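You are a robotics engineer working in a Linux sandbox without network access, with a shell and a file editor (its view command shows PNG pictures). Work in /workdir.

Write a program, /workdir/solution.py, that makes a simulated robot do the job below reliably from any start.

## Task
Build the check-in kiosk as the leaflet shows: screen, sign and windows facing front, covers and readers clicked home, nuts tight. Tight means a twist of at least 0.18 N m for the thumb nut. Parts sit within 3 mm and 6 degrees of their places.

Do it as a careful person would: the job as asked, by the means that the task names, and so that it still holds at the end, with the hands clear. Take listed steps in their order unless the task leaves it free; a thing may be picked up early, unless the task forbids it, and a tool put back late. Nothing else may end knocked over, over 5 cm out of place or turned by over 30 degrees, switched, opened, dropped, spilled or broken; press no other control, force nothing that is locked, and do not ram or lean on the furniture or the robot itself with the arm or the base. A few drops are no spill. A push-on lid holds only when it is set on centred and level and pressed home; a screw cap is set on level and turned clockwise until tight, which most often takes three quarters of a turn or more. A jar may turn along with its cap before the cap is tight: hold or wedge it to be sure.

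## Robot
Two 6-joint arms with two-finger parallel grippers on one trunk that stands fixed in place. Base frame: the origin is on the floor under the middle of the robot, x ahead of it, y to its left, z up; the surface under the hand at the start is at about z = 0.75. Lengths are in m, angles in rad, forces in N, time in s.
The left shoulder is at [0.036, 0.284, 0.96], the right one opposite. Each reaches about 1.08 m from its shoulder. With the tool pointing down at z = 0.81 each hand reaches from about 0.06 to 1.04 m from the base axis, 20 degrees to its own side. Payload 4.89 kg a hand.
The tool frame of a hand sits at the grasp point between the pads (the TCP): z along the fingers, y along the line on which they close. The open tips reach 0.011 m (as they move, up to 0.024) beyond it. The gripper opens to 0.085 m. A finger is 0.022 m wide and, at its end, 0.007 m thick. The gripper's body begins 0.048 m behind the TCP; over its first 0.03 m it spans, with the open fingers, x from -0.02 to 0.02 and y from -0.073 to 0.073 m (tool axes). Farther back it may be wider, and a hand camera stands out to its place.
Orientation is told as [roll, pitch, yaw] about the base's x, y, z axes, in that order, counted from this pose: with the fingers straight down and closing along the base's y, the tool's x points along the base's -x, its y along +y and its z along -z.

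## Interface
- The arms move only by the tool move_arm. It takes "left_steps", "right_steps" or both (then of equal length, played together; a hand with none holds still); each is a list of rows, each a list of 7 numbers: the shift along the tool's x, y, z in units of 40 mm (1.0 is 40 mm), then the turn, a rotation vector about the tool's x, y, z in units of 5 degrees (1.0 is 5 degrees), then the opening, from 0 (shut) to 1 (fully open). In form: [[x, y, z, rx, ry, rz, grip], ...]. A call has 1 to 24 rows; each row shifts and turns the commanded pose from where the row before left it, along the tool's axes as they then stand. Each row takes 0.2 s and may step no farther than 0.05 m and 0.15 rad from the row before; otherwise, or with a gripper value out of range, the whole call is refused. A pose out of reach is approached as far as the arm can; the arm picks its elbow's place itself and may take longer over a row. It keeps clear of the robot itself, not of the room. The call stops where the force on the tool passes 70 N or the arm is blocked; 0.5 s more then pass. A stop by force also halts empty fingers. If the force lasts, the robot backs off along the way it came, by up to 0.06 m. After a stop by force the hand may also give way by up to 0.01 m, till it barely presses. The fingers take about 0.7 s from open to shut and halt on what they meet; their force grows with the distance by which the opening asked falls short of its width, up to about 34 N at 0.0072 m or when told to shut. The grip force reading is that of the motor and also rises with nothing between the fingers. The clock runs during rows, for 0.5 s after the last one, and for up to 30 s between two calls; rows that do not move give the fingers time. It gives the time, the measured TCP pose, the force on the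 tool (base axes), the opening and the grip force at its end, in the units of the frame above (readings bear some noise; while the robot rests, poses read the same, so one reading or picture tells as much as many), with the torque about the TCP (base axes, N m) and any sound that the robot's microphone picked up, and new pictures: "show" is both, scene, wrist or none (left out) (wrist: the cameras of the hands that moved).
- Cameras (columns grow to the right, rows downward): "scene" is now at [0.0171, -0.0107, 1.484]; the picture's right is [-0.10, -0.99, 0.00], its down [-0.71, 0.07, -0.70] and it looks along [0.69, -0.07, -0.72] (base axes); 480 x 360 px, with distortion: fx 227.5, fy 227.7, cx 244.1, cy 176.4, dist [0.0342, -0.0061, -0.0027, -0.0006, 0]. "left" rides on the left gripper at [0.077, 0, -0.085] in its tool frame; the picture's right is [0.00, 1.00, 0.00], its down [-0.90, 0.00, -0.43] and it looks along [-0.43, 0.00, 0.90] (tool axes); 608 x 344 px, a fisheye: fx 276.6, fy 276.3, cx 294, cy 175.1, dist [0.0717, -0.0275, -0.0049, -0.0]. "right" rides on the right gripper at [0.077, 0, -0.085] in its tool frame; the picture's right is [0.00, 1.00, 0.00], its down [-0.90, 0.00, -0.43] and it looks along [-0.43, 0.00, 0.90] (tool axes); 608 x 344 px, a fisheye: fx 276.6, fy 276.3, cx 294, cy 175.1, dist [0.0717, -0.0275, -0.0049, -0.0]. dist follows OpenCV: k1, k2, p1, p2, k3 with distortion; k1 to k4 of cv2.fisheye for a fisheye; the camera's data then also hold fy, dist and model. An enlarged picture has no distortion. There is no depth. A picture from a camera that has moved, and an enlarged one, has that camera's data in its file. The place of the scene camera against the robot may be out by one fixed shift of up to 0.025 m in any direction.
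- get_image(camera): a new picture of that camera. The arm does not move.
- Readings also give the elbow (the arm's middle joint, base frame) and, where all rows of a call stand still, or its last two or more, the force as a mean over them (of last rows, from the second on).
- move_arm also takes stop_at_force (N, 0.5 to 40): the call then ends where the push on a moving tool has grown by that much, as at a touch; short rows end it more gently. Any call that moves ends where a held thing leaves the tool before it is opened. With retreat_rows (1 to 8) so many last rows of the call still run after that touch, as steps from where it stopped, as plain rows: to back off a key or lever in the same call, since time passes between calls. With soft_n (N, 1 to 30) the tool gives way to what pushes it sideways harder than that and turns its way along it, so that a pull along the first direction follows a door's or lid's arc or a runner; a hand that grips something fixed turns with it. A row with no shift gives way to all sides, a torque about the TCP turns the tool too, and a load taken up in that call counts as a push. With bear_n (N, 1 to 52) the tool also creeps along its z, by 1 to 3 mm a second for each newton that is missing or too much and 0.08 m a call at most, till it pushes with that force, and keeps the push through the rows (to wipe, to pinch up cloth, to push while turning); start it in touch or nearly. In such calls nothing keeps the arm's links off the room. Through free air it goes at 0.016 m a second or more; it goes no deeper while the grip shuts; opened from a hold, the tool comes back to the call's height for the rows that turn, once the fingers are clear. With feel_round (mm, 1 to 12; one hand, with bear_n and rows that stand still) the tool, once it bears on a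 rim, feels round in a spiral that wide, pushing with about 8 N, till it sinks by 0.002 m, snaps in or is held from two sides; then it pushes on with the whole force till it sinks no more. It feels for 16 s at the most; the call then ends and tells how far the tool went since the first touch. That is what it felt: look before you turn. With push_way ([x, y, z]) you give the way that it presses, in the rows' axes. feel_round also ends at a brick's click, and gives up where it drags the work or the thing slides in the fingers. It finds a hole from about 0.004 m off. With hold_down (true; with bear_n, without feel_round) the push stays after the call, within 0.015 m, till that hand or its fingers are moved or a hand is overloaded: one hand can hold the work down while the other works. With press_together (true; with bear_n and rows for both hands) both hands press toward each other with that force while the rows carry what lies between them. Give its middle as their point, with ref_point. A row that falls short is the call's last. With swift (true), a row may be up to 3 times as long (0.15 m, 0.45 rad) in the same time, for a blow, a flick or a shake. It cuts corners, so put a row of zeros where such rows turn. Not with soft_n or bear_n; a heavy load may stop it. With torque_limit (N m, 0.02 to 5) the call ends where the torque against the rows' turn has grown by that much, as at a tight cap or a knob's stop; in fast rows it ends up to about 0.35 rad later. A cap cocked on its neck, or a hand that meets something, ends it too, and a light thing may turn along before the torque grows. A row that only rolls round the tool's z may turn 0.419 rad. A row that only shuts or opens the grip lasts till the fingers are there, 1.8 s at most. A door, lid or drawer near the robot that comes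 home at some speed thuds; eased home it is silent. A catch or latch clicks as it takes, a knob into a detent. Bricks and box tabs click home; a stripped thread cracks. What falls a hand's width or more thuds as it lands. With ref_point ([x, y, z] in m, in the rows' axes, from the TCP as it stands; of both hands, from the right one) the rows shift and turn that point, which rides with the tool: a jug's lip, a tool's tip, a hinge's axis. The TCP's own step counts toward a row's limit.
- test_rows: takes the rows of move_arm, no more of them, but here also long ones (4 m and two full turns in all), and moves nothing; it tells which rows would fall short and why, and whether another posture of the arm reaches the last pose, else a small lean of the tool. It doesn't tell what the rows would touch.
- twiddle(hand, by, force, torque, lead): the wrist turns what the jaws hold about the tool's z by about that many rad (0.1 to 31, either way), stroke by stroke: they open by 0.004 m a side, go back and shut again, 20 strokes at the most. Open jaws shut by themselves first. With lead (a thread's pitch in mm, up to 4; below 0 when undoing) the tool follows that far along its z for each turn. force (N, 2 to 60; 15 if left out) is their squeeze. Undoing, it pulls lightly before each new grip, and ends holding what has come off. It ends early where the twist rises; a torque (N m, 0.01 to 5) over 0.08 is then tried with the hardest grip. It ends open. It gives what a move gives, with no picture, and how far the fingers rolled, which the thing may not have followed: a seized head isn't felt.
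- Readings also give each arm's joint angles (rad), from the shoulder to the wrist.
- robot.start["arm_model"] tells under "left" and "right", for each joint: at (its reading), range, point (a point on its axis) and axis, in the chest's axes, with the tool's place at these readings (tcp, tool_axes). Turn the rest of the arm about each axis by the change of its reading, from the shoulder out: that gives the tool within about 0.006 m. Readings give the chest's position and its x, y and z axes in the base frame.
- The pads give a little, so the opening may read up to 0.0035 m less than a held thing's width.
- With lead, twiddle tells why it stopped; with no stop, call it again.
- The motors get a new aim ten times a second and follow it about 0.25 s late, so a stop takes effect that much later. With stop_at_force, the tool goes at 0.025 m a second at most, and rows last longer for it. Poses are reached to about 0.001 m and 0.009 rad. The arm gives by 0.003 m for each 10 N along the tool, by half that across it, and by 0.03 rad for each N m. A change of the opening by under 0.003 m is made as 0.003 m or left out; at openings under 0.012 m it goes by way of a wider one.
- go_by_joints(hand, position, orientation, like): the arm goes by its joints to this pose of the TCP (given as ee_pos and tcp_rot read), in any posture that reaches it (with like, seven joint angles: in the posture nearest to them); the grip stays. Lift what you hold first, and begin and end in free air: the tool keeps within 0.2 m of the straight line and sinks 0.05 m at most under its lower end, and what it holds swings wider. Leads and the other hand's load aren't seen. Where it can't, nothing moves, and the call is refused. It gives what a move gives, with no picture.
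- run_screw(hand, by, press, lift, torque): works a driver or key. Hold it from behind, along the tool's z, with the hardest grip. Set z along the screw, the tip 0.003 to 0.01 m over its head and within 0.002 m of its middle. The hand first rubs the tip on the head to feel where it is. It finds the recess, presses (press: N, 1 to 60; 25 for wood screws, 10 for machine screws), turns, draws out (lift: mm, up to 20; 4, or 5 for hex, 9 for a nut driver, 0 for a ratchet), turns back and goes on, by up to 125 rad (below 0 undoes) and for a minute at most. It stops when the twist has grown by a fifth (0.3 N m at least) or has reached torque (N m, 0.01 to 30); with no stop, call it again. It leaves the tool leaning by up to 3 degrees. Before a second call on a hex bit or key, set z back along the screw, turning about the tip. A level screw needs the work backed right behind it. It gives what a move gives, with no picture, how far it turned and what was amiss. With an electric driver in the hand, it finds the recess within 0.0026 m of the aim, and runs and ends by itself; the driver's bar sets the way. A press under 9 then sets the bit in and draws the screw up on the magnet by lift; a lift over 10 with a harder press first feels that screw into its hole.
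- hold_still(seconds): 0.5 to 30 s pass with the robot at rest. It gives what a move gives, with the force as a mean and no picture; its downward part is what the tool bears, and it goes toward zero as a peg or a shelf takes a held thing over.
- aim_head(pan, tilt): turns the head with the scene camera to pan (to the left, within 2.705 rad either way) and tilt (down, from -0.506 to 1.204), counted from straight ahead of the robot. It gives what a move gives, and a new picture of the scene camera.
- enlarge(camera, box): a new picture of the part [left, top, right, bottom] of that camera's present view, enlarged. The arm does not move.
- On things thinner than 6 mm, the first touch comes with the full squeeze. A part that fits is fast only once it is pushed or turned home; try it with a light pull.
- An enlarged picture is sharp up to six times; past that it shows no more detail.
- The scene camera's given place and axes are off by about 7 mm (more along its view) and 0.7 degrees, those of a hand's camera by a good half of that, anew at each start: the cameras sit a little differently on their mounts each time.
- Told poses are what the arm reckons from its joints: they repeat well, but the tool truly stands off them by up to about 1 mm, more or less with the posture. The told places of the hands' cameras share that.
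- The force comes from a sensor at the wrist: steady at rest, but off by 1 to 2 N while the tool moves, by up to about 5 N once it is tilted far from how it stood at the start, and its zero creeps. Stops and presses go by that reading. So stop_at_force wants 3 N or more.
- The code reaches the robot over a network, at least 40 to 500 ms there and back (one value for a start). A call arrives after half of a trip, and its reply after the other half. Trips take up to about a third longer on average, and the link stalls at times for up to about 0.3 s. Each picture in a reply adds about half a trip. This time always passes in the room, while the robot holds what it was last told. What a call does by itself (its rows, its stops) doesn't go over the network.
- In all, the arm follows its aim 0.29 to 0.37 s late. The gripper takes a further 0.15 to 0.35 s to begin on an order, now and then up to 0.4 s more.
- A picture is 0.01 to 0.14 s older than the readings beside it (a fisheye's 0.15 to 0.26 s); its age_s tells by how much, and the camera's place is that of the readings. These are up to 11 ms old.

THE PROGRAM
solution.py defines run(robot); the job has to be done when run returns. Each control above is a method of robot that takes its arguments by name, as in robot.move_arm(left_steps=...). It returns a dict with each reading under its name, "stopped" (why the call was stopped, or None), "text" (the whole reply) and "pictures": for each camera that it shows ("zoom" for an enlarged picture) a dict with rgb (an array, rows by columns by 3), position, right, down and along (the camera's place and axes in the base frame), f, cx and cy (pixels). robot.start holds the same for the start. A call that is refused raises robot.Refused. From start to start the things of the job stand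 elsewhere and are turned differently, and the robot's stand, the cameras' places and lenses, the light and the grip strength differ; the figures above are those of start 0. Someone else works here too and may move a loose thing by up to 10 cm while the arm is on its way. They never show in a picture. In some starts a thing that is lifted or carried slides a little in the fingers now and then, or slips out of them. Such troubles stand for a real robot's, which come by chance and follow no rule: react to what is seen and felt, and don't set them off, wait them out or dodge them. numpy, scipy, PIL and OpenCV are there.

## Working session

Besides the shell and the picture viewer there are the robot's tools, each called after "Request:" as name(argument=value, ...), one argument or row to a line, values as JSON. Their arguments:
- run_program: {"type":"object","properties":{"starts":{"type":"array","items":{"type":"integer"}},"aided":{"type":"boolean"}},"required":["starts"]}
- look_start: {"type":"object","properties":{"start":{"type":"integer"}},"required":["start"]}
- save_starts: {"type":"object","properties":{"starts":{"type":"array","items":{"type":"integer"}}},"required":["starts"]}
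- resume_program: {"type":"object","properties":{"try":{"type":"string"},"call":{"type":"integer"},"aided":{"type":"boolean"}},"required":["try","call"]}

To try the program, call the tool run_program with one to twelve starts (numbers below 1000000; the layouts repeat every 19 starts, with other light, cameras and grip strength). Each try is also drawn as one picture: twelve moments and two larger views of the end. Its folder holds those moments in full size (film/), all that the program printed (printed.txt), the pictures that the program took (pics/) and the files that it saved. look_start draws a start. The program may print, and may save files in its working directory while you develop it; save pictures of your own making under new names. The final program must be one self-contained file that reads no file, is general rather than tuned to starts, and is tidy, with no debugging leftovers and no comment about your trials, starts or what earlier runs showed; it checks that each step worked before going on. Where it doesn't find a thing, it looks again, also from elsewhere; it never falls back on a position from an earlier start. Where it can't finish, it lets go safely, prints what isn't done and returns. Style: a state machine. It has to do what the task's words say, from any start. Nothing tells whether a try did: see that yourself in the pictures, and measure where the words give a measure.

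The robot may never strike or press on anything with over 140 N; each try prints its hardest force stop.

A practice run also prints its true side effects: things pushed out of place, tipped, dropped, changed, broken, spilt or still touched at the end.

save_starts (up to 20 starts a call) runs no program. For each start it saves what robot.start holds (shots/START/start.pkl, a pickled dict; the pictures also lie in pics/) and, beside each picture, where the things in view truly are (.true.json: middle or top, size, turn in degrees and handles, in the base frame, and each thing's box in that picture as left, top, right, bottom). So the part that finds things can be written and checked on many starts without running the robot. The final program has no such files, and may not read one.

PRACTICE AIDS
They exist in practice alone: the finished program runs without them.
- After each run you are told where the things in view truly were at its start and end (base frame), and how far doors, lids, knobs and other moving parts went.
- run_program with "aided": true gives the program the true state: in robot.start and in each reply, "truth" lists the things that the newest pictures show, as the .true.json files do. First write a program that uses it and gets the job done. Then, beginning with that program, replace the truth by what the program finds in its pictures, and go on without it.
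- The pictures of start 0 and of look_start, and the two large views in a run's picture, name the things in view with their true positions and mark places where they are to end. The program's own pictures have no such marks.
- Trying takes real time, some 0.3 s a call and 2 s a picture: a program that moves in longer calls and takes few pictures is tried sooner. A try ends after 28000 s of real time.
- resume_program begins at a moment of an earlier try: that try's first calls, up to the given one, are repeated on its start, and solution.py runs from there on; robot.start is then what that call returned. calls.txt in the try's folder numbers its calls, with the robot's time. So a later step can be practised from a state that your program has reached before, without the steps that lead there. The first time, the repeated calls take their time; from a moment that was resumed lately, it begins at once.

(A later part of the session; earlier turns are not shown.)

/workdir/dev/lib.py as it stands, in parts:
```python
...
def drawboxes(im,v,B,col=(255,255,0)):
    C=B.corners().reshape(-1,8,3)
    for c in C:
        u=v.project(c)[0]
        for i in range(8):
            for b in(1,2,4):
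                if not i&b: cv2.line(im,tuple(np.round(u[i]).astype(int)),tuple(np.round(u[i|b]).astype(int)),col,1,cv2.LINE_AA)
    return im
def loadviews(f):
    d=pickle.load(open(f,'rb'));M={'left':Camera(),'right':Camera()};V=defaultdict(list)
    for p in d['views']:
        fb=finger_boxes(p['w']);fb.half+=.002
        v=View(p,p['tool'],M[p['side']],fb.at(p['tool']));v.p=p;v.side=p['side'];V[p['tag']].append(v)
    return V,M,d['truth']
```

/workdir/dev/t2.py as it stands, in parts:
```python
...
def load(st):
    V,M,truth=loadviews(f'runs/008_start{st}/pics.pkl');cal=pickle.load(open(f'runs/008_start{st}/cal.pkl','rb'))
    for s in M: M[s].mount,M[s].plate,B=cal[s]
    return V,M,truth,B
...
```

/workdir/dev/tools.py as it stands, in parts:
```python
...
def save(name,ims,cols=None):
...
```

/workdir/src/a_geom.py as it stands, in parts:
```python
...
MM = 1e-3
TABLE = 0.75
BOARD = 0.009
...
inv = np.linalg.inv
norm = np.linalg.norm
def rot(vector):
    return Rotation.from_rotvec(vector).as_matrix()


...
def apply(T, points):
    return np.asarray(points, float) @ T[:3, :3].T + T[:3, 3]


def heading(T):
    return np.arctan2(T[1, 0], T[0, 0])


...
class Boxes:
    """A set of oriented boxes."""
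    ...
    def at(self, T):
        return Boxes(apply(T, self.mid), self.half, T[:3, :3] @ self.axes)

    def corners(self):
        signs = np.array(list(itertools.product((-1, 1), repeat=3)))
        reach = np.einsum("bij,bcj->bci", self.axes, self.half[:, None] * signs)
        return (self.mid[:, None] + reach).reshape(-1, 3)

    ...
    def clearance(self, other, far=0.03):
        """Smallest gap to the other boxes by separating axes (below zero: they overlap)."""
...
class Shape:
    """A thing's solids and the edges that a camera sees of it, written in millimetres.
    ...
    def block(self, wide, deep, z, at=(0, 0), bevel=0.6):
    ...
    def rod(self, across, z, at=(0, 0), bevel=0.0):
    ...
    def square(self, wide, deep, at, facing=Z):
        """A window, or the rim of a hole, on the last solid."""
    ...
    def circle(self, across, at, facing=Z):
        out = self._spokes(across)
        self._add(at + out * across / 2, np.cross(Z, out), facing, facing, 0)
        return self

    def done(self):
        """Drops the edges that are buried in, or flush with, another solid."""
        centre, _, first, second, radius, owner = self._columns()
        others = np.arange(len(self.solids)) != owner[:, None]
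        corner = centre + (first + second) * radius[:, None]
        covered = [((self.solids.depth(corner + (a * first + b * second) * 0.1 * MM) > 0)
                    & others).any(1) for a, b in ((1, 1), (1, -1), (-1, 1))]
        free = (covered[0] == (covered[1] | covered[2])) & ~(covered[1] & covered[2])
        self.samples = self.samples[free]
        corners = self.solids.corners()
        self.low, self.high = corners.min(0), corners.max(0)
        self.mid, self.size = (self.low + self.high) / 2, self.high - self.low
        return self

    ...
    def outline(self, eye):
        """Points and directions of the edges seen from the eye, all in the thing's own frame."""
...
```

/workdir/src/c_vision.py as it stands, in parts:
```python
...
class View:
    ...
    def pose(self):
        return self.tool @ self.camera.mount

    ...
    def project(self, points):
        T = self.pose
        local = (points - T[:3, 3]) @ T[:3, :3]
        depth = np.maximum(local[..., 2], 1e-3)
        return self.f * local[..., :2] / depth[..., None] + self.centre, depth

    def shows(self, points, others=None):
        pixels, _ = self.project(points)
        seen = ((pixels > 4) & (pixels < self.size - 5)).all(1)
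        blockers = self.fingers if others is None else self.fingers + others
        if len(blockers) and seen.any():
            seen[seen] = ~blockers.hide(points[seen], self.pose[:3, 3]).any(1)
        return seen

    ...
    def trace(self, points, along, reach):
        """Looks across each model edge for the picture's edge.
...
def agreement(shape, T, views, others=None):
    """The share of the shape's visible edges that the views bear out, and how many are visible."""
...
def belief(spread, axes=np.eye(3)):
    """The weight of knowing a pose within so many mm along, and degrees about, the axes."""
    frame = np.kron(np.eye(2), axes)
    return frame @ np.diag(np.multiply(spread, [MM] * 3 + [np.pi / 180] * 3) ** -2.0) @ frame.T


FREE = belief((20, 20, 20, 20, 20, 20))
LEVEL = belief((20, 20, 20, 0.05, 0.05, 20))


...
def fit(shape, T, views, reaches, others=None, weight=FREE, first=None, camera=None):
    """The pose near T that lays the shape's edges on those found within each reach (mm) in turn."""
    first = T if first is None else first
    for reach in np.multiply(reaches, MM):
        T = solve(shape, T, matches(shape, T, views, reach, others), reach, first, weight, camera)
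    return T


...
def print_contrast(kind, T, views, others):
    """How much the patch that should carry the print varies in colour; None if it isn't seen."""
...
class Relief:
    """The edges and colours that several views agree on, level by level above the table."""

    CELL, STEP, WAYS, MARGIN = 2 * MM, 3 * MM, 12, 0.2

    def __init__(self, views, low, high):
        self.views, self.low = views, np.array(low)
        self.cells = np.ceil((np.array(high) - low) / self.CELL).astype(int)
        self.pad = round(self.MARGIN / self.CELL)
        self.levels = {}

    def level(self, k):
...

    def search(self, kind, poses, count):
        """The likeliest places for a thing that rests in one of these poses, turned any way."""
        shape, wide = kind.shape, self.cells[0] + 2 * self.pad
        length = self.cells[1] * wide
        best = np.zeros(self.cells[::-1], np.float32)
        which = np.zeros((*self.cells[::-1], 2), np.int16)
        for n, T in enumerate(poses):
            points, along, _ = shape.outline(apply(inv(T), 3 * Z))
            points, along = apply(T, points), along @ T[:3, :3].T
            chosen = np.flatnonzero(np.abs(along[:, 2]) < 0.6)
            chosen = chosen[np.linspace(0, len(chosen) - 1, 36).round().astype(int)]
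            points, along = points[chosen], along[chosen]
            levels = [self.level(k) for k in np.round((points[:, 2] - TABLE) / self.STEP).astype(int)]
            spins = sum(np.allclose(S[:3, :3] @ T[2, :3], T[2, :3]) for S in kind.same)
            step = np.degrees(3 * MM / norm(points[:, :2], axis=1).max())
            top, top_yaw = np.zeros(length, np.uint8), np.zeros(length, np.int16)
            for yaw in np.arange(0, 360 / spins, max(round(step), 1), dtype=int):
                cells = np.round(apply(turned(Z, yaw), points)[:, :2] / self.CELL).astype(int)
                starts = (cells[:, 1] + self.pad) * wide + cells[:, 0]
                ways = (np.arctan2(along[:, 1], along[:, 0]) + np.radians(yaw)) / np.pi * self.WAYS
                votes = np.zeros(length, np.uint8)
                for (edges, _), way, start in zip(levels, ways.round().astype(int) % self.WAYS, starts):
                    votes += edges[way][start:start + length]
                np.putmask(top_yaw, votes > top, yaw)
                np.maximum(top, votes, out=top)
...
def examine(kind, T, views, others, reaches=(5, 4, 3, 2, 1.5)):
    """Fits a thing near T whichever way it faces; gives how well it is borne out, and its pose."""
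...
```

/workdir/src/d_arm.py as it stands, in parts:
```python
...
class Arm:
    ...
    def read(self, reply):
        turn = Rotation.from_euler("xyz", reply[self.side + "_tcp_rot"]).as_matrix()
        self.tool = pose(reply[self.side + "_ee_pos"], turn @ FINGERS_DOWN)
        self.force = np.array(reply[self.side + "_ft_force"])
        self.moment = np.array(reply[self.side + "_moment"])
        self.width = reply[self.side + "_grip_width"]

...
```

View /workdir/v/a.png

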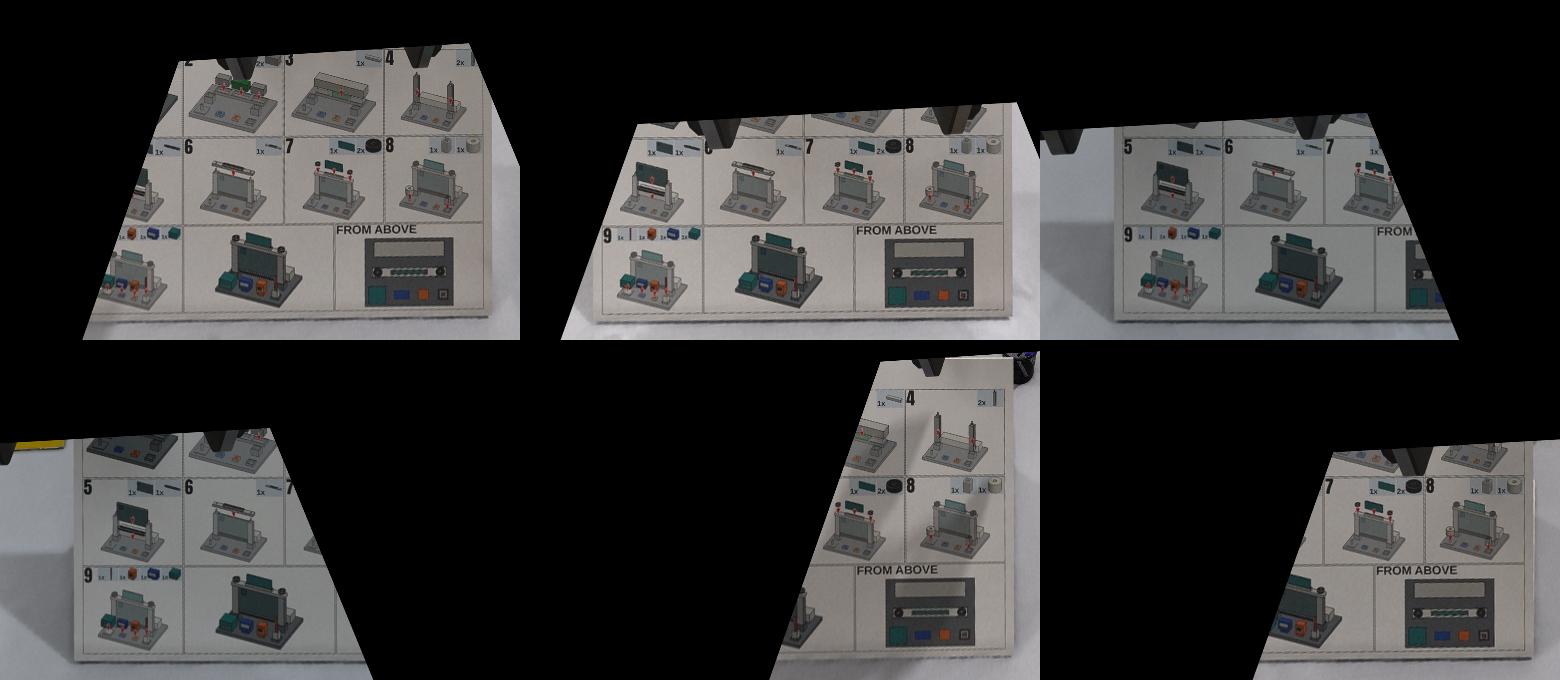

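```bash
cd /workdir && export OMP_NUM_THREADS=1; cat > src/b_models.py <<'E'


# ---------------------------------------------------------------- the things of the job

BOX_TURNS = sorted(np.round(Rotation.create_group("O").as_matrix()), key=lambda R: -np.trace(R) - 9 * R[2, 2])
HALF_TURN = [rot(Z * k * np.pi) for k in range(2)]
QUARTER_TURNS = [rot(Z * k * np.pi / 2) for k in range(4)]
ROUND = [rot(Z * k * np.pi / 6) for k in range(12)]


def either_way_up(turns):
    return turns + [turn @ rot(X * np.pi) for turn in turns]


class Kind:
    """One sort of thing (lengths in mm).

    colour: its top's tint against the base plate, and how far that may be off.
    same: the turns that change nothing about it.
    face: the patch (middle, normal, width, height) whose print or hole tells which way it faces.
    rack: the size of the rack that it comes in.
    grips: where the pads may close on it, as (height, axis, width).
    """

    def __init__(self, name, shape, colour, same=(np.eye(3),), face=None, rack=None, grips=()):
        self.name, self.shape, self.face, self.grips = name, shape.done(), face, grips
        self.colour = np.array(colour)
        self.round = len(same) >= len(ROUND)
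        self.same = np.array([self.turn(R) for R in same])
        self.rack = rack and Shape().block(*rack[:2], (0, rack[2])).solids
        self.alike = []
        for R in BOX_TURNS:
            same_size = np.allclose(np.abs(R) @ shape.size, shape.size, atol=2.5 * MM)
            known = any(np.allclose(A[:3, :3] @ S, R) for A in self.alike for S in same)
            tellable = R[2, 2] > -0.5 or (face is not None and face[1][2] != 0)
            if same_size and tellable and not known:
                self.alike.append(self.turn(R))

    def turn(self, R):
        return pose(self.shape.mid - R @ self.shape.mid, R)

    def likeness(self, tints):
        return np.exp(-(((tints - self.colour[0]) / self.colour[1]) ** 2).sum(-1) / 8).astype(np.float32)

    def resting(self, R, height=TABLE):
        """Its pose at this orientation, with its middle over the origin and its foot at that height."""
        middle = R @ self.shape.mid
        foot = (self.shape.solids.corners() @ R[2]).min()
        return pose((-middle[0], -middle[1], height - foot), R)

    def rests(self):
        """The orientations in which it stands or lies on a level top, upright first."""
        found = []
        for R in BOX_TURNS:
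            on_end = abs(R[2, 0]) > 0.5 and self.shape.size[0] > 0.1 - MM
            known = any(np.allclose(R[2] @ S[:3, :3], A[2]) for A in found for S in self.same)
            if not on_end and not known:
                found.append(R)
        return found

    def stances(self, any_side):
        """The poses to look for: on the table, on a board, or propped on a board's edge."""
        small = self.shape.size.max() < 0.07
        leans = [rot(rot(Z * k * np.pi / 3) @ X * 0.3) for k in range(6 * small)]
        poses = []
        for R in self.rests()[:None if any_side else 1]:
            poses += [self.resting(R, TABLE + height) for height in (0, BOARD / 2, BOARD, 0.014)]
            poses += [self.resting(lean @ R) for lean in leans]
        return poses


def base_shape():
    shape = Shape(5).block(260, 200, (0, 14), bevel=1.5).block(199.6, 37.8, (14, 26), (0, 68.2), 0.8)
    for x, wide in ((-70, 51.1), (0, 63.1), (70, 51.1)):
        shape.square(wide, 29.1, (x, 68.2, 25))
    for x in (-92, 92):
        shape.block(32.2, 30.3, (14, 42), (x, 0), 0.8).square(24.3, 22.3, (x, 0, 41))
    shape.block(43.7, 43.7, (14, 18.7), (-94, -66)).rod(10, (18.7, 45), (-94, -66), 0.8)
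    shape.block(28.4, 21.4, (14, 25), (-22, -66), 1).square(12.4, 5.3, (-22, -66, 24))
    shape.block(23.4, 23.4, (14, 25), (42, -66), 1).square(9.3, 9.3, (42, -66, 24))
    return shape.block(30.8, 30.8, (14, 24), (96, -66), 0.8).square(22.8, 22.8, (96, -66, 23))


def post_shape():
    shape = Shape(3).block(24, 22, (0, 28)).block(10.2, 10.8, (28, 150), bevel=0.1)
    for y in (-8.1, 8.1):
        shape.block(23.6, 5.4, (28, 150), (0, y), 0.2)
    return shape.rod(6, (150, 172), bevel=0.8)


def rail_shape():
    shape = Shape(3).block(216, 24, (0, 12), bevel=0.1).circle(7.9, (-92, 0, 12)).circle(7.9, (92, 0, 12))
    return shape.block(108, 14.4, (12, 21), bevel=1).square(100.5, 6.4, (0, 0, 20))


def ring_shape(across, hole, high):
    return Shape(2).rod(across, (0, high)).circle(hole, (0, 0, high)).circle(hole, (0, 0, 0), -Z)


def leaflet_shape():
    shape = Shape(10).block(420, 4, (0, 302))
    for z in (51, 139):
        shape.square(402, 88, (0, -2, z), -Y)
    return shape


GREY = ((0.03, -0.03, 0.3), (0.07, 0.1, 9.0))
WHITE = ((0.03, -0.05, 0.42), (0.06, 0.08, 0.3))
BLACK = ((0.03, -0.02, -0.42), (0.07, 0.08, 0.3))
WOOD = ((0.17, -0.27, 0.03), (0.1, 0.15, 0.4))
TEAL = ((-0.52, -0.03, -0.1), (0.2, 0.1, 0.4))
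GREEN = ((-0.53, -0.44, -0.22), (0.2, 0.15, 0.4))
RED = ((0.7, -0.07, -0.18), (0.25, 0.12, 0.4))
ORANGE = ((0.55, -0.48, 0.03), (0.18, 0.2, 0.4))
BLUE = ((-0.23, 0.46, -0.15), (0.15, 0.2, 0.4))

BASE = Kind("base", base_shape(), ((0, 0, 0), (0.2, 0.25, 1)))
PARTS_BOARD = Kind("parts board", Shape(8).block(238, 298, (0, 9), bevel=1), WOOD, HALF_TURN)
EMPTY_RACK = Kind("empty rack", Shape(2).block(27, 27, (0, 12), bevel=1.5).square(9.6, 9.6, (0, 0, 12)),
                  WOOD, QUARTER_TURNS)
LEAFLET = Kind("leaflet", leaflet_shape(), GREY)
PACK = Kind("power pack", Shape(2).block(62, 28, (0, 30)), GREEN, either_way_up(HALF_TURN),
            grips=((15, Y, 28), (15, Z, 30), (15, X, 62)))
BLOCK = Kind("ballast block", Shape(2).block(50, 28, (0, 30)), GREY, either_way_up(HALF_TURN),
             grips=((15, Y, 28), (15, Z, 30), (15, X, 50)))
COVER = Kind("ballast cover", Shape(3).block(207, 45, (0, 36)), WHITE, HALF_TURN,
             grips=((18, Y, 45), (18, Z, 36)))
POST = Kind("post", post_shape(), GREY, HALF_TURN, rack=(38, 36, 20),
            grips=((124, Y, 21.6), (75, Y, 21.6), (75, X, 23.6)))
SILL = Kind("sill", Shape(3).block(146, 20, (0, 16), bevel=1).block(172, 9, (0, 16), bevel=1), BLACK,
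            either_way_up(HALF_TURN), grips=((8, Y, 20), (8, Z, 16)))
TABLET = Kind("tablet", Shape(3).block(172, 9, (0, 105), bevel=1), BLACK,
              face=((0, -4.5, 60), -Y, 140, 60), rack=(190, 24, 16), grips=((82, Y, 9),))
RAIL = Kind("rail", rail_shape(), WHITE, HALF_TURN, grips=((6, Y, 24),))
SIGN = Kind("sign", Shape(3).block(100, 6, (0, 46)), TEAL,
            face=((0, -3, 30), -Y, 80, 20), rack=(116, 20, 12), grips=((31, Y, 6),))
NUT = Kind("thumb nut", ring_shape(27.6, 6.5, 15), BLACK, either_way_up(ROUND),
           grips=((7.5, Y, 27.4), (7.5, Z, 15)))
HOLDER = Kind("stylus holder", Shape(2).block(22, 22, (0, 40)).square(11, 11, (0, 0, 38)), WHITE,
              QUARTER_TURNS, face=((0, 0, 40), Z, 16, 16), grips=((24, Y, 22),))
ROLL = Kind("label roll", ring_shape(38, 12, 28), WHITE, either_way_up(ROUND),
            grips=((14, Y, 38), (14, Z, 28)))
STYLUS = Kind("stylus", Shape(3).rod(9, (0, 95), bevel=1), RED, either_way_up(ROUND), rack=(22, 22, 30),
              grips=((72, Y, 9),))
ORANGE_READER = Kind("orange reader", Shape(2).block(9, 9, (0, 10), bevel=0.1).block(30, 28, (10, 52), bevel=2),
                     ORANGE, face=((0, -14, 34), -Y, 24, 30), grips=((31, X, 30), (31, Y, 28)))
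BLUE_READER = Kind("blue reader", Shape(2).block(12, 5, (0, 10), bevel=0.1).block(44, 24, (10, 46), bevel=2)
                   .square(34, 17, (0, -12, 30.3), -Y), BLUE, face=((0, -12, 28), -Y, 38, 26),
                   rack=(32, 24, 10), grips=((28, X, 44), (28, Y, 24)))
PRINTER_COVER = Kind("printer cover", Shape(2).block(51, 51, (0, 40)).square(34, 5.3, (0, -25.5, 18.3), -Y),
                     TEAL, face=((0, -25.5, 18.3), -Y, 36, 14), grips=((22, X, 51), (22, Y, 51)))

LOOSE_KINDS = (POST, TABLET, SIGN, COVER, RAIL, SILL, PRINTER_COVER, BLUE_READER, STYLUS, PACK,
               ORANGE_READER, ROLL, NUT, HOLDER, BLOCK)


class Place:
    """Where a part belongs on the base (mm), how deep it goes in, and how hard it is pushed home (N)."""

    def __init__(self, kind, at, depth, push, clicks=False):
        self.kind, self.pose, self.depth = kind, pose(np.multiply(at, MM)), depth * MM
        self.push, self.clicks = push, clicks


LEAFLET_STEPS = (
    Place(PACK, (0, 68.2, 14), 12, 8),
    Place(BLOCK, (-70, 68.2, 14), 12, 8),
    Place(BLOCK, (70, 68.2, 14), 12, 8),
    Place(COVER, (0, 68.2, 14), 30, 34, clicks=True),
    Place(POST, (-92, 0, 14), 28, 20),
    Place(POST, (92, 0, 14), 28, 20),
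    Place(SILL, (0, 0, 42), 122, 8),
    Place(TABLET, (0, 0, 58), 106, 8),
    Place(RAIL, (0, 0, 164), 22, 10),
    Place(NUT, (-92, 0, 176), 10, 4),
    Place(NUT, (92, 0, 176), 10, 4),
    Place(SIGN, (0, 0, 176), 9, 10),
    Place(HOLDER, (96, -66, 14), 10, 10),
    Place(ROLL, (-94, -66, 18.7), 26, 5),
    Place(ORANGE_READER, (42, -66, 15), 10, 34, clicks=True),
    Place(BLUE_READER, (-22, -66, 15), 10, 34, clicks=True),
    Place(PRINTER_COVER, (-94, -66, 14), 33, 34, clicks=True),
    Place(STYLUS, (96, -66, 17), 37, 4),
)
E
python - <<'E'
s=open('/workdir/src/a_geom.py').read()
s=s.replace('''    def done(self):''','''    def join(self, other, T):
        """Takes in another shape at that pose."""
        samples = other.samples[::max(round(self.spacing / other.spacing), 1)].copy()
        samples[:, :12] = (samples[:, :12].reshape(-1, 3) @ T[:3, :3].T).reshape(-1, 12)
        samples[:, :3] += T[:3, 3]
        samples[:, 13] += len(self.solids)
        self.samples = np.r_[self.samples, samples]
        self.solids += other.solids.at(T)
        return self

    def done(self):''')
open('/workdir/src/a_geom.py','w').write(s)
s=open('/workdir/src/c_vision.py').read()
s=s.replace("2 * MM, 3 * MM, 12, 0.2","2 * MM, 3 * MM, 12, 0.25")
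open('/workdir/src/c_vision.py','w').write(s)
E
cat > src/e_bench.py <<'E'


# ---------------------------------------------------------------- what stands on the table

WORK_AREA = (0.3, -0.8), (1.12, 0.7)
SEEN = 0.42


class Thing:
    def __init__(self, kind, T):
        self.kind, self.pose = kind, T

    @property
    def boxes(self):
        return self.kind.shape.solids.at(self.pose)

    @property
    def middle(self):
        return apply(self.pose, self.kind.shape.mid)


class Bench:
    """The base with what is fitted to it, the loose parts, and the fixtures round them."""

    def __init__(self):
        self.base = None
        self.fitted = []
        self.kiosk = BASE.shape
        self.loose = []
        self.boards = []
        self.fixtures = Boxes((0.9, 0, TABLE - 0.2), (0.7, 1.0, 0.2))

    def add_fitted(self, place):
        self.fitted.append(place)
        self.kiosk = Shape(BASE.shape.spacing).join(BASE.shape, np.eye(4))
        for fitted in self.fitted:
            self.kiosk.join(fitted.kind.shape, fitted.pose)
        self.kiosk.done()

    def obstacles(self, without=None, kiosk=True):
        boxes = self.fixtures + self.kiosk.solids.at(self.base) if kiosk else self.fixtures
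        for thing in self.loose + self.boards:
            if thing is not without:
                boxes += thing.boxes
        return boxes

    def missing(self, kind):
        wanted = sum(place.kind is kind for place in LEAFLET_STEPS if place not in self.fitted)
        return wanted - sum(thing.kind is kind for thing in self.loose)

    def spot(self, kind, poses, relief, count=1, least=SEEN):
        """Up to so many new things of a kind, from the likeliest places that nothing known takes up."""
        known, found = self.obstacles(), []
        for _, T in relief.search(kind, poses, 20):
            if len(found) < count + 2 and kind.shape.solids.at(T).clearance(known) > -0.01:
                found.append(examine(kind, T, relief.views, known))
        things = []
        for score, T in sorted(found, key=lambda entry: -entry[0]):
            thing = Thing(kind, T)
            if score > least and len(things) < count and thing.boxes.clearance(known) > -5 * MM:
                things.append(thing)
                known += thing.boxes
        return things

    def spot_parts(self, relief, fallen=False):
        """Adds the parts that are still wanted but not known."""
        for kind in LOOSE_KINDS:
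            if self.missing(kind) > 0:
                any_side = fallen or kind in (PACK, BLOCK, HOLDER, ORANGE_READER, ROLL)
                self.loose += self.spot(kind, kind.stances(any_side), relief, self.missing(kind))

    def spot_leaflet(self, relief):
        T = relief.search(LEAFLET, [LEAFLET.resting(rot(X * np.radians(-30)), TABLE + 4 * MM)], 1)[0][1]
        sheet = LEAFLET.shape.solids.at(T)
        sheet.half = sheet.half + (0.02, 0.01, 0.01)
        self.fixtures += sheet

    def spot_fixtures(self, relief):
        for thing in self.loose:
            if thing.kind.rack and thing.pose[2, 2] > 0.95:
                self.fixtures += thing.kind.rack.at(thing.pose)
        upright = np.eye(3)
        for rack in self.spot(EMPTY_RACK, [EMPTY_RACK.resting(upright, TABLE + BOARD)], relief):
            self.fixtures += rack.boxes
        for _, T in relief.search(PARTS_BOARD, [PARTS_BOARD.resting(upright)], 40):
            board = Thing(PARTS_BOARD, T)
            if all(norm(board.middle - other.middle) > 0.24 for other in self.boards) and len(self.boards) < 2:
                self.boards.append(board)
E
cat > dev/t3.py <<'E'
__name__='x';exec(open('/workdir/dev/lib.py').read())
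NAMES={'power pack':PACK,'ballast block':BLOCK,'frame post':POST,'tablet sill':SILL,'check-in tablet':TABLET,'frame rail':RAIL,'header sign':SIGN,'label roll':ROLL,'stylus holder':HOLDER,'stylus':STYLUS,'ballast cover':COVER,'thumb nut':NUT}
for st in sys.argv[1:]:
    V,M,truth=loadviews(f'runs/008_start{st}/pics.pkl');cal=pickle.load(open(f'runs/008_start{st}/cal.pkl','rb'))
    for s in M: M[s].mount,M[s].plate,B=cal[s]
    t0=time.time();b=Bench();b.base=B;R=Relief(V['survey'],*WORK_AREA)
    b.spot_leaflet(R);b.spot_parts(R);b.spot_fixtures(R)
    bad=[]
    for t in truth:
        if t['name'] in NAMES:
            e=min([norm(x.middle-t['centre']) for x in b.loose if x.kind is NAMES[t['name']]]+[9])
            if e>.003: bad.append((t['name'],round(e*1e3)))
    sg=[x for x in b.loose if x.kind is SIGN][0];bl=[x for x in b.loose if x.kind is BLUE_READER][0]
    print(st,len(b.loose),bad,'leaflet',b.fixtures.mid[1],'boards',[(apply(inv(min((sg,bl),key=lambda s:norm(s.middle-x.middle)).pose),x.middle)[:2]*1e3).round() for x in b.boards],[round(np.degrees(heading(x.pose))) for x in b.loose if x.kind in(SIGN,TABLET,BLUE_READER,PRINTER_COVER)],'orange up',[x.pose[2,:3].round(1) for x in b.loose if x.kind is ORANGE_READER],len(b.fixtures),round(time.time()-t0))
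    pickle.dump(dict(base=B,loose=[(x.kind.name,x.pose) for x in b.loose],boards=[x.pose for x in b.boards],fix=(b.fixtures.mid,b.fixtures.half,b.fixtures.axes)),open(f'runs/008_start{st}/bench.pkl','wb'))
E
(python dev/t3.py 0 1 2 3 4 7 > /tmp/d1.txt 2>&1 & python dev/t3.py 9 11 12 15 16 18 >/tmp/d2.txt 2>&1; wait); cat /tmp/d1.txt /tmp/d2.txt | sed 's/array//g'
```

```text
0 18 [('check-in tablet', 3)] leaflet [ 0.846 -0.176  0.886] boards [([ 84., -35.]), ([  0., -60.])] [-90, -90, -88, -89] orange up [([-1.,  0., -0.])] 9 39
1 18 [('power pack', 3), ('stylus holder', 3)] leaflet [0.954 0.072 0.886] boards [([ 82., -84.]), ([ -0., -73.])] [-90, -90, -90, -89] orange up [([-1.,  0., -0.])] 9 38
2 18 [('check-in tablet', 4)] leaflet [0.84  0.032 0.886] boards [([  1., -78.]), ([ 82., -88.])] [-90, -90, -90, -89] orange up [([ 1., -0., -0.])] 9 40
3 18 [('stylus holder', 6)] leaflet [ 0.836 -0.09   0.886] boards [([ 82., -36.]), ([  1., -75.])] [-90, -90, -90, -90] orange up [([-1., -0., -0.])] 9 42
4 18 [] leaflet [1.014 0.068 0.886] boards [([ 81., -38.]), ([ 27., -91.])] [-90, -90, -89, -90] orange up [([ 1.,  0., -0.])] 9 45
7 18 [] leaflet [ 0.922 -0.126  0.886] boards [([ 84., -35.]), ([ -0., -77.])] [-91, -91, -90, -91] orange up [([-1. ,  0. , -0.1])] 9 42
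9 18 [] leaflet [ 0.976 -0.108  0.886] boards [([ 82., -86.]), ([ -2., -63.])] [-90, -90, -89, -90] orange up [([ 1.,  0., -0.])] 9 39
11 18 [] leaflet [ 0.966 -0.106  0.886] boards [([ 82., -36.]), ([ -2., -60.])] [-90, -89, -89, -89] orange up [([-1.,  0., -0.])] 9 37
12 18 [] leaflet [0.984 0.078 0.886] boards [([ 81., -39.]), ([  0., -79.])] [-90, -90, -90, -88] orange up [([ 1.,  0., -0.])] 9 40
15 18 [] leaflet [ 0.9   -0.142  0.886] boards [([ 81., -37.]), ([  1., -76.])] [-90, -90, -88, -86] orange up [([ 1. ,  0. , -0.1])] 9 42
16 18 [] leaflet [ 0.858 -0.04   0.886] boards [([ 28., -95.]), ([ 81., -37.])] [-90, -90, -90, -88] orange up [([-1., -0.,  0.])] 9 44
18 18 [('ballast block', 3)] leaflet [ 0.868 -0.074  0.886] boards [([ 81., -34.]), ([ -1., -77.])] [-90, -90, -90, -90] orange up [([ 1., -0.,  0.])] 9 39
```

```bash
cd /workdir && export OMP_NUM_THREADS=1; python - <<'E'
import re
s=open('/workdir/src/b_models.py').read()
s=s.replace("    rack: the size of the rack that it comes in.\n","").replace("face=None, rack=None, grips","face=None, grips").replace("        self.rack = rack and Shape().block(*rack[:2], (0, rack[2])).solids\n","")
s=re.sub(r",\s+rack=\([^)]*\),\s+grips",", grips",s)
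a=s.index("PARTS_BOARD = ");b=s.index("LEAFLET = Kind")
s=s[:a]+s[b:]
s=s.replace('''def leaflet_shape''','''def board_shape(*racks):
    shape = Shape(8).block(238, 298, (0, 9), bevel=1)
    for at, wide, deep, high in racks:
        shape.block(wide, deep, (9, 9 + high), at, 1.5)
    return shape


def leaflet_shape''')
s=s.replace('''LOOSE_KINDS = ''','''# Each parts board, a part that comes in one of its racks, and where that rack is.
BOARDS = (
    (Kind("frame board", board_shape(((0, 60), 114, 18, 12), ((0, 125), 188, 22, 16),
                                     ((-96, 60), 38, 36, 20), ((96, 60), 38, 36, 20)), WOOD), SIGN, (0, 60)),
    (Kind("small parts board", board_shape(((-82, 35), 31, 23, 13), ((-74, 113), 22, 22, 30),
                                           ((76, 112), 27, 27, 13)), WOOD), BLUE_READER, (-82, 35)),
)
LOOSE_KINDS = ''')
open('/workdir/src/b_models.py','w').write(s)
s=open('/workdir/src/e_bench.py').read()
a=s.index("    def spot_leaflet")
s=s[:a]+'''    def spot_leaflet(self, relief):
        stance = LEAFLET.resting(rot(X * np.radians(-30)), TABLE + 4 * MM)
        poses = [T for _, T in relief.search(LEAFLET, [stance], 8, range(-130, -50))]
        sheet = LEAFLET.shape.solids.at(max(poses, key=lambda T: agreement(LEAFLET.shape, T, relief.views)[0]))
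        sheet.half = sheet.half + (0.03, 0.01, 0.01)
        self.fixtures += sheet

    def spot_boards(self, views):
        """Follows each board from a part that stands in one of its racks."""
        for kind, racked, at in BOARDS:
            for thing in self.loose:
                if thing.kind is racked and thing.pose[2, 2] > 0.95:
                    axes, others = rot(Z * heading(thing.pose)), self.obstacles()
                    poses = []
                    for turn in HALF_TURN:
                        T = pose((*thing.pose[:2, 3], TABLE), axes @ turn) @ pose((-at[0] * MM, -at[1] * MM, 0))
                        poses.append(fit(kind.shape, T, views, (6, 4, 3, 2), others, ON_TOP))
                    best = max(poses, key=lambda T: agreement(kind.shape, T, views, others)[0])
                    self.boards.append(Thing(kind, best))
'''
open('/workdir/src/e_bench.py','w').write(s)
s=open('/workdir/src/c_vision.py').read()
s=s.replace("def search(self, kind, poses, count):","def search(self, kind, poses, count, yaws=None):").replace("for yaw in np.arange(0, 360 / spins, max(round(step), 1), dtype=int):","for yaw in yaws or range(0, 360 // spins, max(round(step), 1)):")
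s=s.replace("LEVEL = belief((20, 20, 20, 0.05, 0.05, 20))","LEVEL = belief((20, 20, 20, 0.05, 0.05, 20))\nON_TOP = belief((20, 20, 0.05, 0.02, 0.02, 20))")
open('/workdir/src/c_vision.py','w').write(s)
s=open('/workdir/dev/t3.py').read()
s=s.replace("b.spot_fixtures(R)","b.spot_boards(R.views)").replace("[x.pose for x in b.boards]","[(x.kind.name,x.pose) for x in b.boards]")
open('/workdir/dev/t3.py','w').write(s)
E
grep -n "grips=" src/b_models.py | head -20;(python dev/t3.py 0 1 2 3 4 7 > /tmp/d1.txt 2>&1 & python dev/t3.py 9 11 12 15 16 18 >/tmp/d2.txt 2>&1; wait); cat /tmp/d1.txt /tmp/d2.txt | sed 's/array//g' | cut -c1-150
cat > /tmp/t.py <<'E'
exec(open('/workdir/dev/lib.py').read())
V,M,truth=loadviews(f'runs/008_start1/pics.pkl');cal=pickle.load(open(f'runs/008_start1/cal.pkl','rb'));d=pickle.load(open('runs/008_start1/bench.pkl','rb'))
for s in M: M[s].mount,M[s].plate,B=cal[s]
items=[(k[0].shape,T) for k,(n,T) in zip(BOARDS,d['boards'])]
ims=[]
for i in (9,10,14,21,22,26):
    v=V['survey'][i];im=np.clip(v.rgb*1.3,0,255).astype('u1')
    for s,T in items: drawboxes(im,v,s.solids.at(T))
    ims.append(im)
save('a',ims,3)
E
python /tmp/t.py
```

```text
24:    def __init__(self, name, shape, colour, same=(np.eye(3),), face=None, grips=()):
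125:            grips=((15, Y, 28), (15, Z, 30), (15, X, 62)))
127:             grips=((15, Y, 28), (15, Z, 30), (15, X, 50)))
129:             grips=((18, Y, 45), (18, Z, 36)))
130:POST = Kind("post", post_shape(), GREY, HALF_TURN, grips=((124, Y, 21.6), (75, Y, 21.6), (75, X, 23.6)))
132:            either_way_up(HALF_TURN), grips=((8, Y, 20), (8, Z, 16)))
134:              face=((0, -4.5, 60), -Y, 140, 60), grips=((82, Y, 9),))
135:RAIL = Kind("rail", rail_shape(), WHITE, HALF_TURN, grips=((6, Y, 24),))
137:            face=((0, -3, 30), -Y, 80, 20), grips=((31, Y, 6),))
139:           grips=((7.5, Y, 27.4), (7.5, Z, 15)))
141:              QUARTER_TURNS, face=((0, 0, 40), Z, 16, 16), grips=((24, Y, 22),))
143:            grips=((14, Y, 38), (14, Z, 28)))
144:STYLUS = Kind("stylus", Shape(3).rod(9, (0, 95), bevel=1), RED, either_way_up(ROUND), grips=((72, Y, 9),))
146:                     ORANGE, face=((0, -14, 34), -Y, 24, 30), grips=((31, X, 30), (31, Y, 28)))
148:                   .square(34, 17, (0, -12, 30.3), -Y), BLUE, face=((0, -12, 28), -Y, 38, 26), grips=((28, X, 44), (28, Y, 24)))
150:                     TEAL, face=((0, -25.5, 18.3), -Y, 36, 14), grips=((22, X, 51), (22, Y, 51)))
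0 18 [('check-in tablet', 3)] leaflet [ 1.002 -0.148  0.886] boards [([ -0., -59.]), ([ 82., -35.])] [-90, -90, -88, -88] orange up [([-1.,  0., -0.])
1 18 [('power pack', 3), ('stylus holder', 3)] leaflet [0.956 0.044 0.886] boards [([  1., -58.]), ([ 82., -35.])] [-90, -90, -90, -89] orange up [([-
2 18 [('check-in tablet', 4)] leaflet [0.994 0.006 0.886] boards [([ -0., -62.]), ([ 82., -36.])] [-90, -90, -90, -89] orange up [([ 1., -0., -0.])] 2
3 18 [('stylus holder', 4)] leaflet [ 0.984 -0.026  0.886] boards [([  1., -59.]), ([ 82., -35.])] [-90, -90, -90, -90] orange up [([-1., -0.,  0.])] 
4 18 [] leaflet [1.008 0.048 0.886] boards [([ -2., -60.]), ([ 81., -36.])] [-90, -90, -89, -90] orange up [([ 1.,  0., -0.])] 2 41
7 18 [] leaflet [ 0.92  -0.146  0.886] boards [([ -0., -60.]), ([ 83., -34.])] [-91, -91, -90, -91] orange up [([-1. ,  0. , -0.1])] 2 41
9 18 [] leaflet [ 0.978 -0.14   0.886] boards [([ -1., -61.]), ([ 82., -34.])] [-90, -90, -89, -90] orange up [([ 1.,  0., -0.])] 2 42
11 18 [] leaflet [ 0.968 -0.128  0.886] boards [([ -1., -60.]), ([ 82., -36.])] [-90, -89, -89, -89] orange up [([-1.,  0., -0.])] 2 41
12 18 [] leaflet [0.984 0.044 0.886] boards [([  0., -59.]), ([ 81., -37.])] [-90, -90, -90, -88] orange up [([ 1.,  0., -0.])] 2 43
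15 18 [] leaflet [ 1.056 -0.17   0.886] boards [([ -1., -61.]), ([ 81., -37.])] [-90, -90, -88, -86] orange up [([ 1. ,  0. , -0.1])] 2 41
16 18 [] leaflet [ 1.016 -0.036  0.886] boards [([ -0., -59.]), ([ 82., -34.])] [-90, -90, -90, -90] orange up [([-1., -0.,  0.])] 2 41
18 18 [('ballast block', 3)] leaflet [ 0.866 -0.096  0.886] boards [([ -1., -60.]), ([ 82., -34.])] [-90, -90, -90, -90] orange up [([ 1., -0.,  0.])]
```

View /workdir/v/a.png

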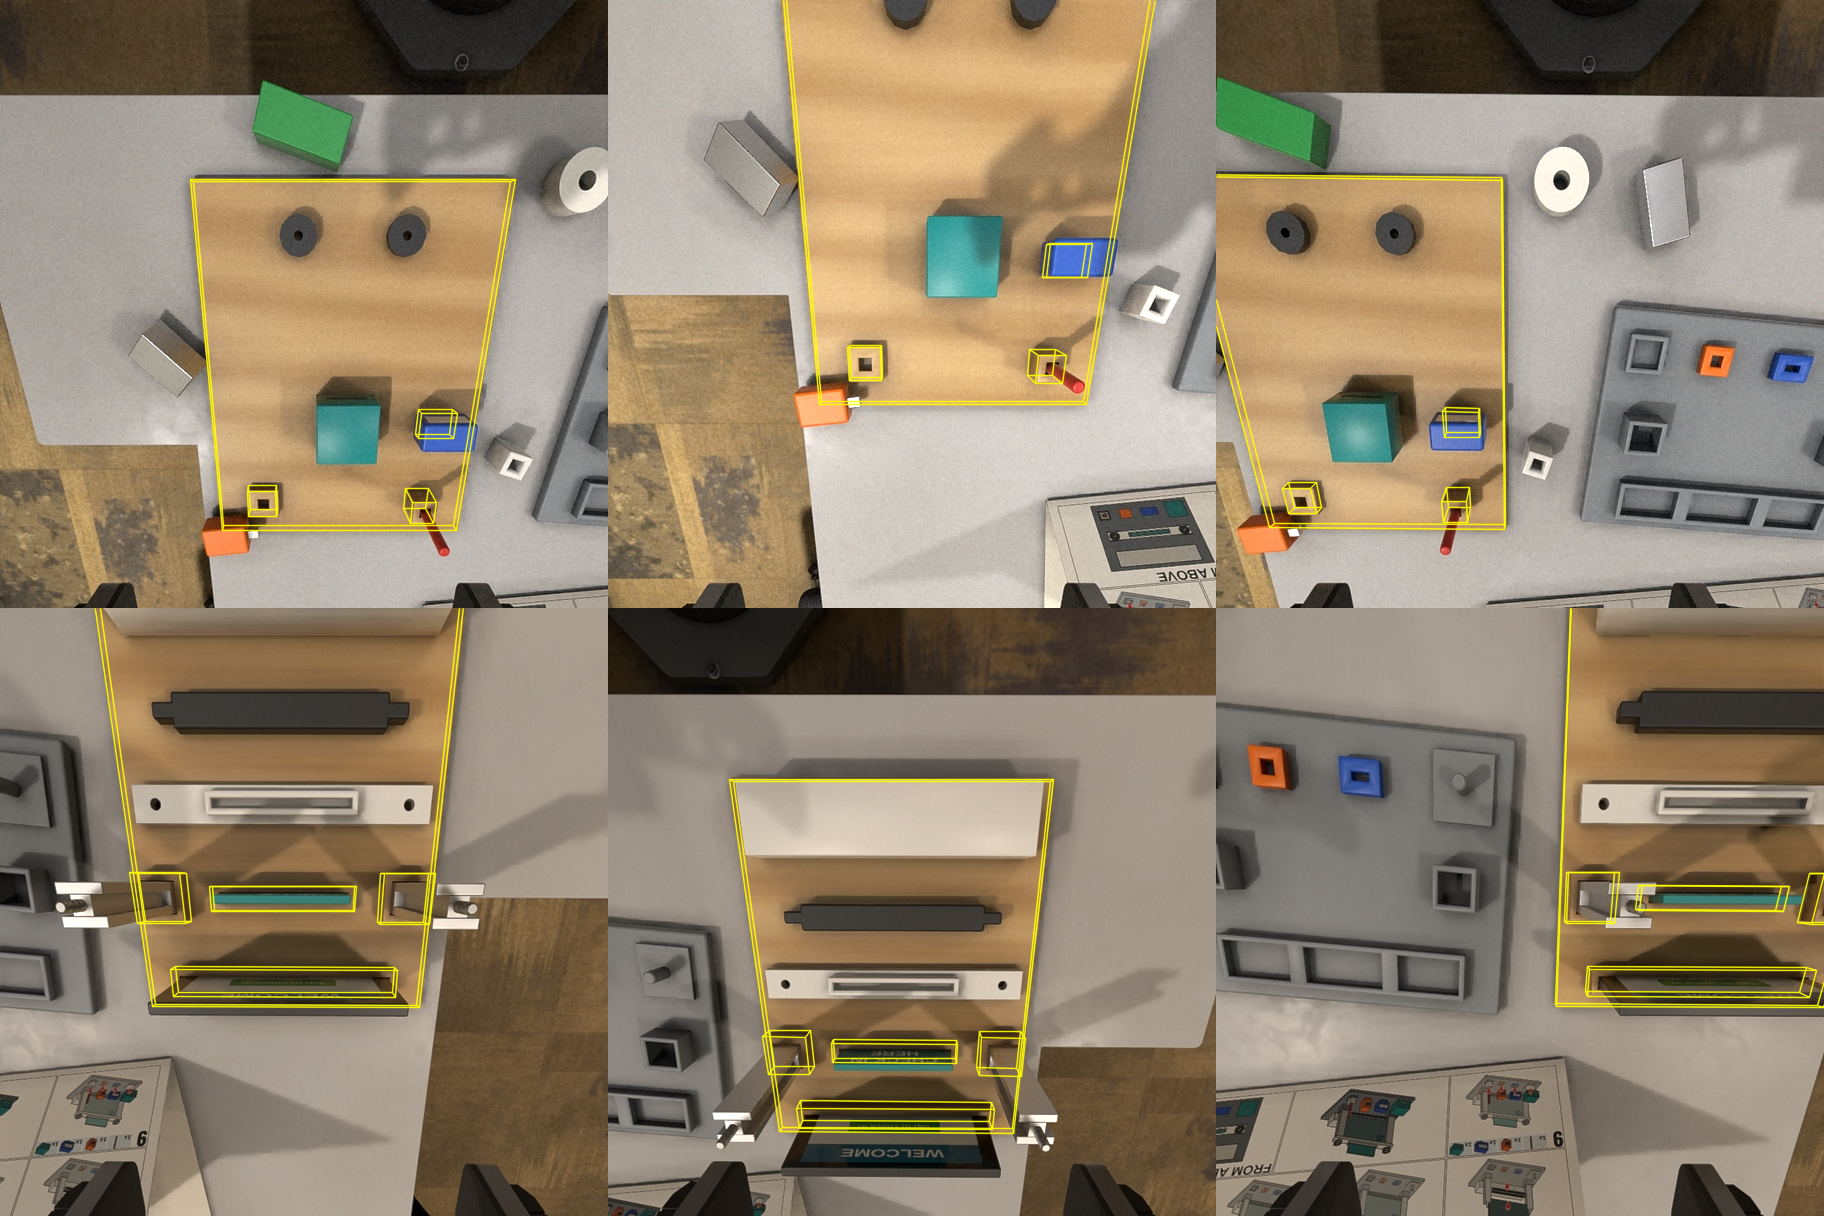

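```bash
cd /workdir && export OMP_NUM_THREADS=1; cat >> dev/lib.py <<'E'
def loadall(st):
    V,M,truth=loadviews(f'runs/008_start{st}/pics.pkl');cal=pickle.load(open(f'runs/008_start{st}/cal.pkl','rb'))
    for s in M: M[s].mount,M[s].plate,B=cal[s]
    return V,M,truth,loadbench(st)
KINDS={k.name:k for k in LOOSE_KINDS+tuple(b[0] for b in BOARDS)}
def loadbench(st):
    d=pickle.load(open(f'runs/008_start{st}/bench.pkl','rb'));b=Bench();b.base=d['base'];b.fixtures=Boxes(*d['fix'])
    b.loose=[Thing(KINDS[n],T) for n,T in d['loose']];b.boards=[Thing(KINDS[n],T) for n,T in d['boards']]
    return b
def crop(v,p,r,size=150,items=()):
    u,d=v.project(p[None]);k=size/(2*r*v.f/d[0]);A=np.array([[k,0,size/2-k*u[0,0]],[0,k,size/2-k*u[0,1]]])
    im=cv2.warpAffine(np.clip(v.rgb*1.3,0,255).astype('u1'),A,(size,size),flags=cv2.INTER_CUBIC if k>1 else cv2.INTER_LINEAR)
    for j,(shape,T) in enumerate(items):
        pts,_,_=shape.outline(apply(inv(T),v.pose[:3,3]));P=apply(T,pts);P=P[v.shows(P)]
        for q in v.project(P)[0]: cv2.circle(im,tuple(np.round((A[:,:2]@q+A[:,2])*8).astype(int)),7,[(0,255,0),(255,0,255)][j%2],-1,cv2.LINE_AA,3)
    return im
E
cat > /tmp/t.py <<'E'
exec(open('/workdir/dev/lib.py').read())
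ims=[]
for st in (0,1,2,3,4,7,9,11,12,15,16,18):
    V,M,truth,b=loadall(st);o=[x for x in b.loose if x.kind is ORANGE_READER][0]
    vs=[v for v in V['survey'] if v.shows(o.middle[None])[0]]
    vs.sort(key=lambda v:(v.pose[:3,3]-o.middle)@o.pose[:3,1])
    ims+=[crop(vs[i],o.middle,.04) for i in(0,len(vs)//2,-1)]
    print(st,[(round(agreement(ORANGE_READER.shape,g,vs)[0],2).item(),print_contrast(ORANGE_READER,g,vs,None)) for t in ORANGE_READER.alike for g in [fit(ORANGE_READER.shape,o.pose@t,vs,(2,1.5,1.2))]])
save('a',ims,12)
E
python /tmp/t.py | sed 's/np.float64//g; s/\(\.[0-9][0-9]\)[0-9]*/\1/g'
```

```text
0 [(0.71, (0.13)), (0.71, None), (0.71, (0.04)), (0.71, None)]
1 [(0.67, (0.18)), (0.67, None), (0.67, (0.08)), (0.67, None)]
2 [(0.72, (0.18)), (0.7, (0.05)), (0.7, None), (0.72, (0.11))]
3 [(0.7, (0.20)), (0.73, None), (0.73, (0.05)), (0.7, (0.15))]
4 [(0.65, (0.13)), (0.69, (0.06)), (0.69, None), (0.65, None)]
7 [(0.63, (0.15)), (0.66, None), (0.66, (0.07)), (0.63, None)]
9 [(0.65, (0.15)), (0.66, (0.05)), (0.66, None), (0.65, None)]
11 [(0.64, (0.34)), (0.54, None), (0.54, (0.09)), (0.64, None)]
12 [(0.73, (0.21)), (0.74, (0.04)), (0.74, None), (0.73, None)]
15 [(0.56, (0.17)), (0.56, (0.18)), (0.56, None), (0.56, (0.24))]
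16 [(0.67, (0.32)), (0.75, None), (0.75, (0.05)), (0.67, (0.11))]
18 [(0.68, (0.22)), (0.71, (0.05)), (0.71, None), (0.68, None)]
```

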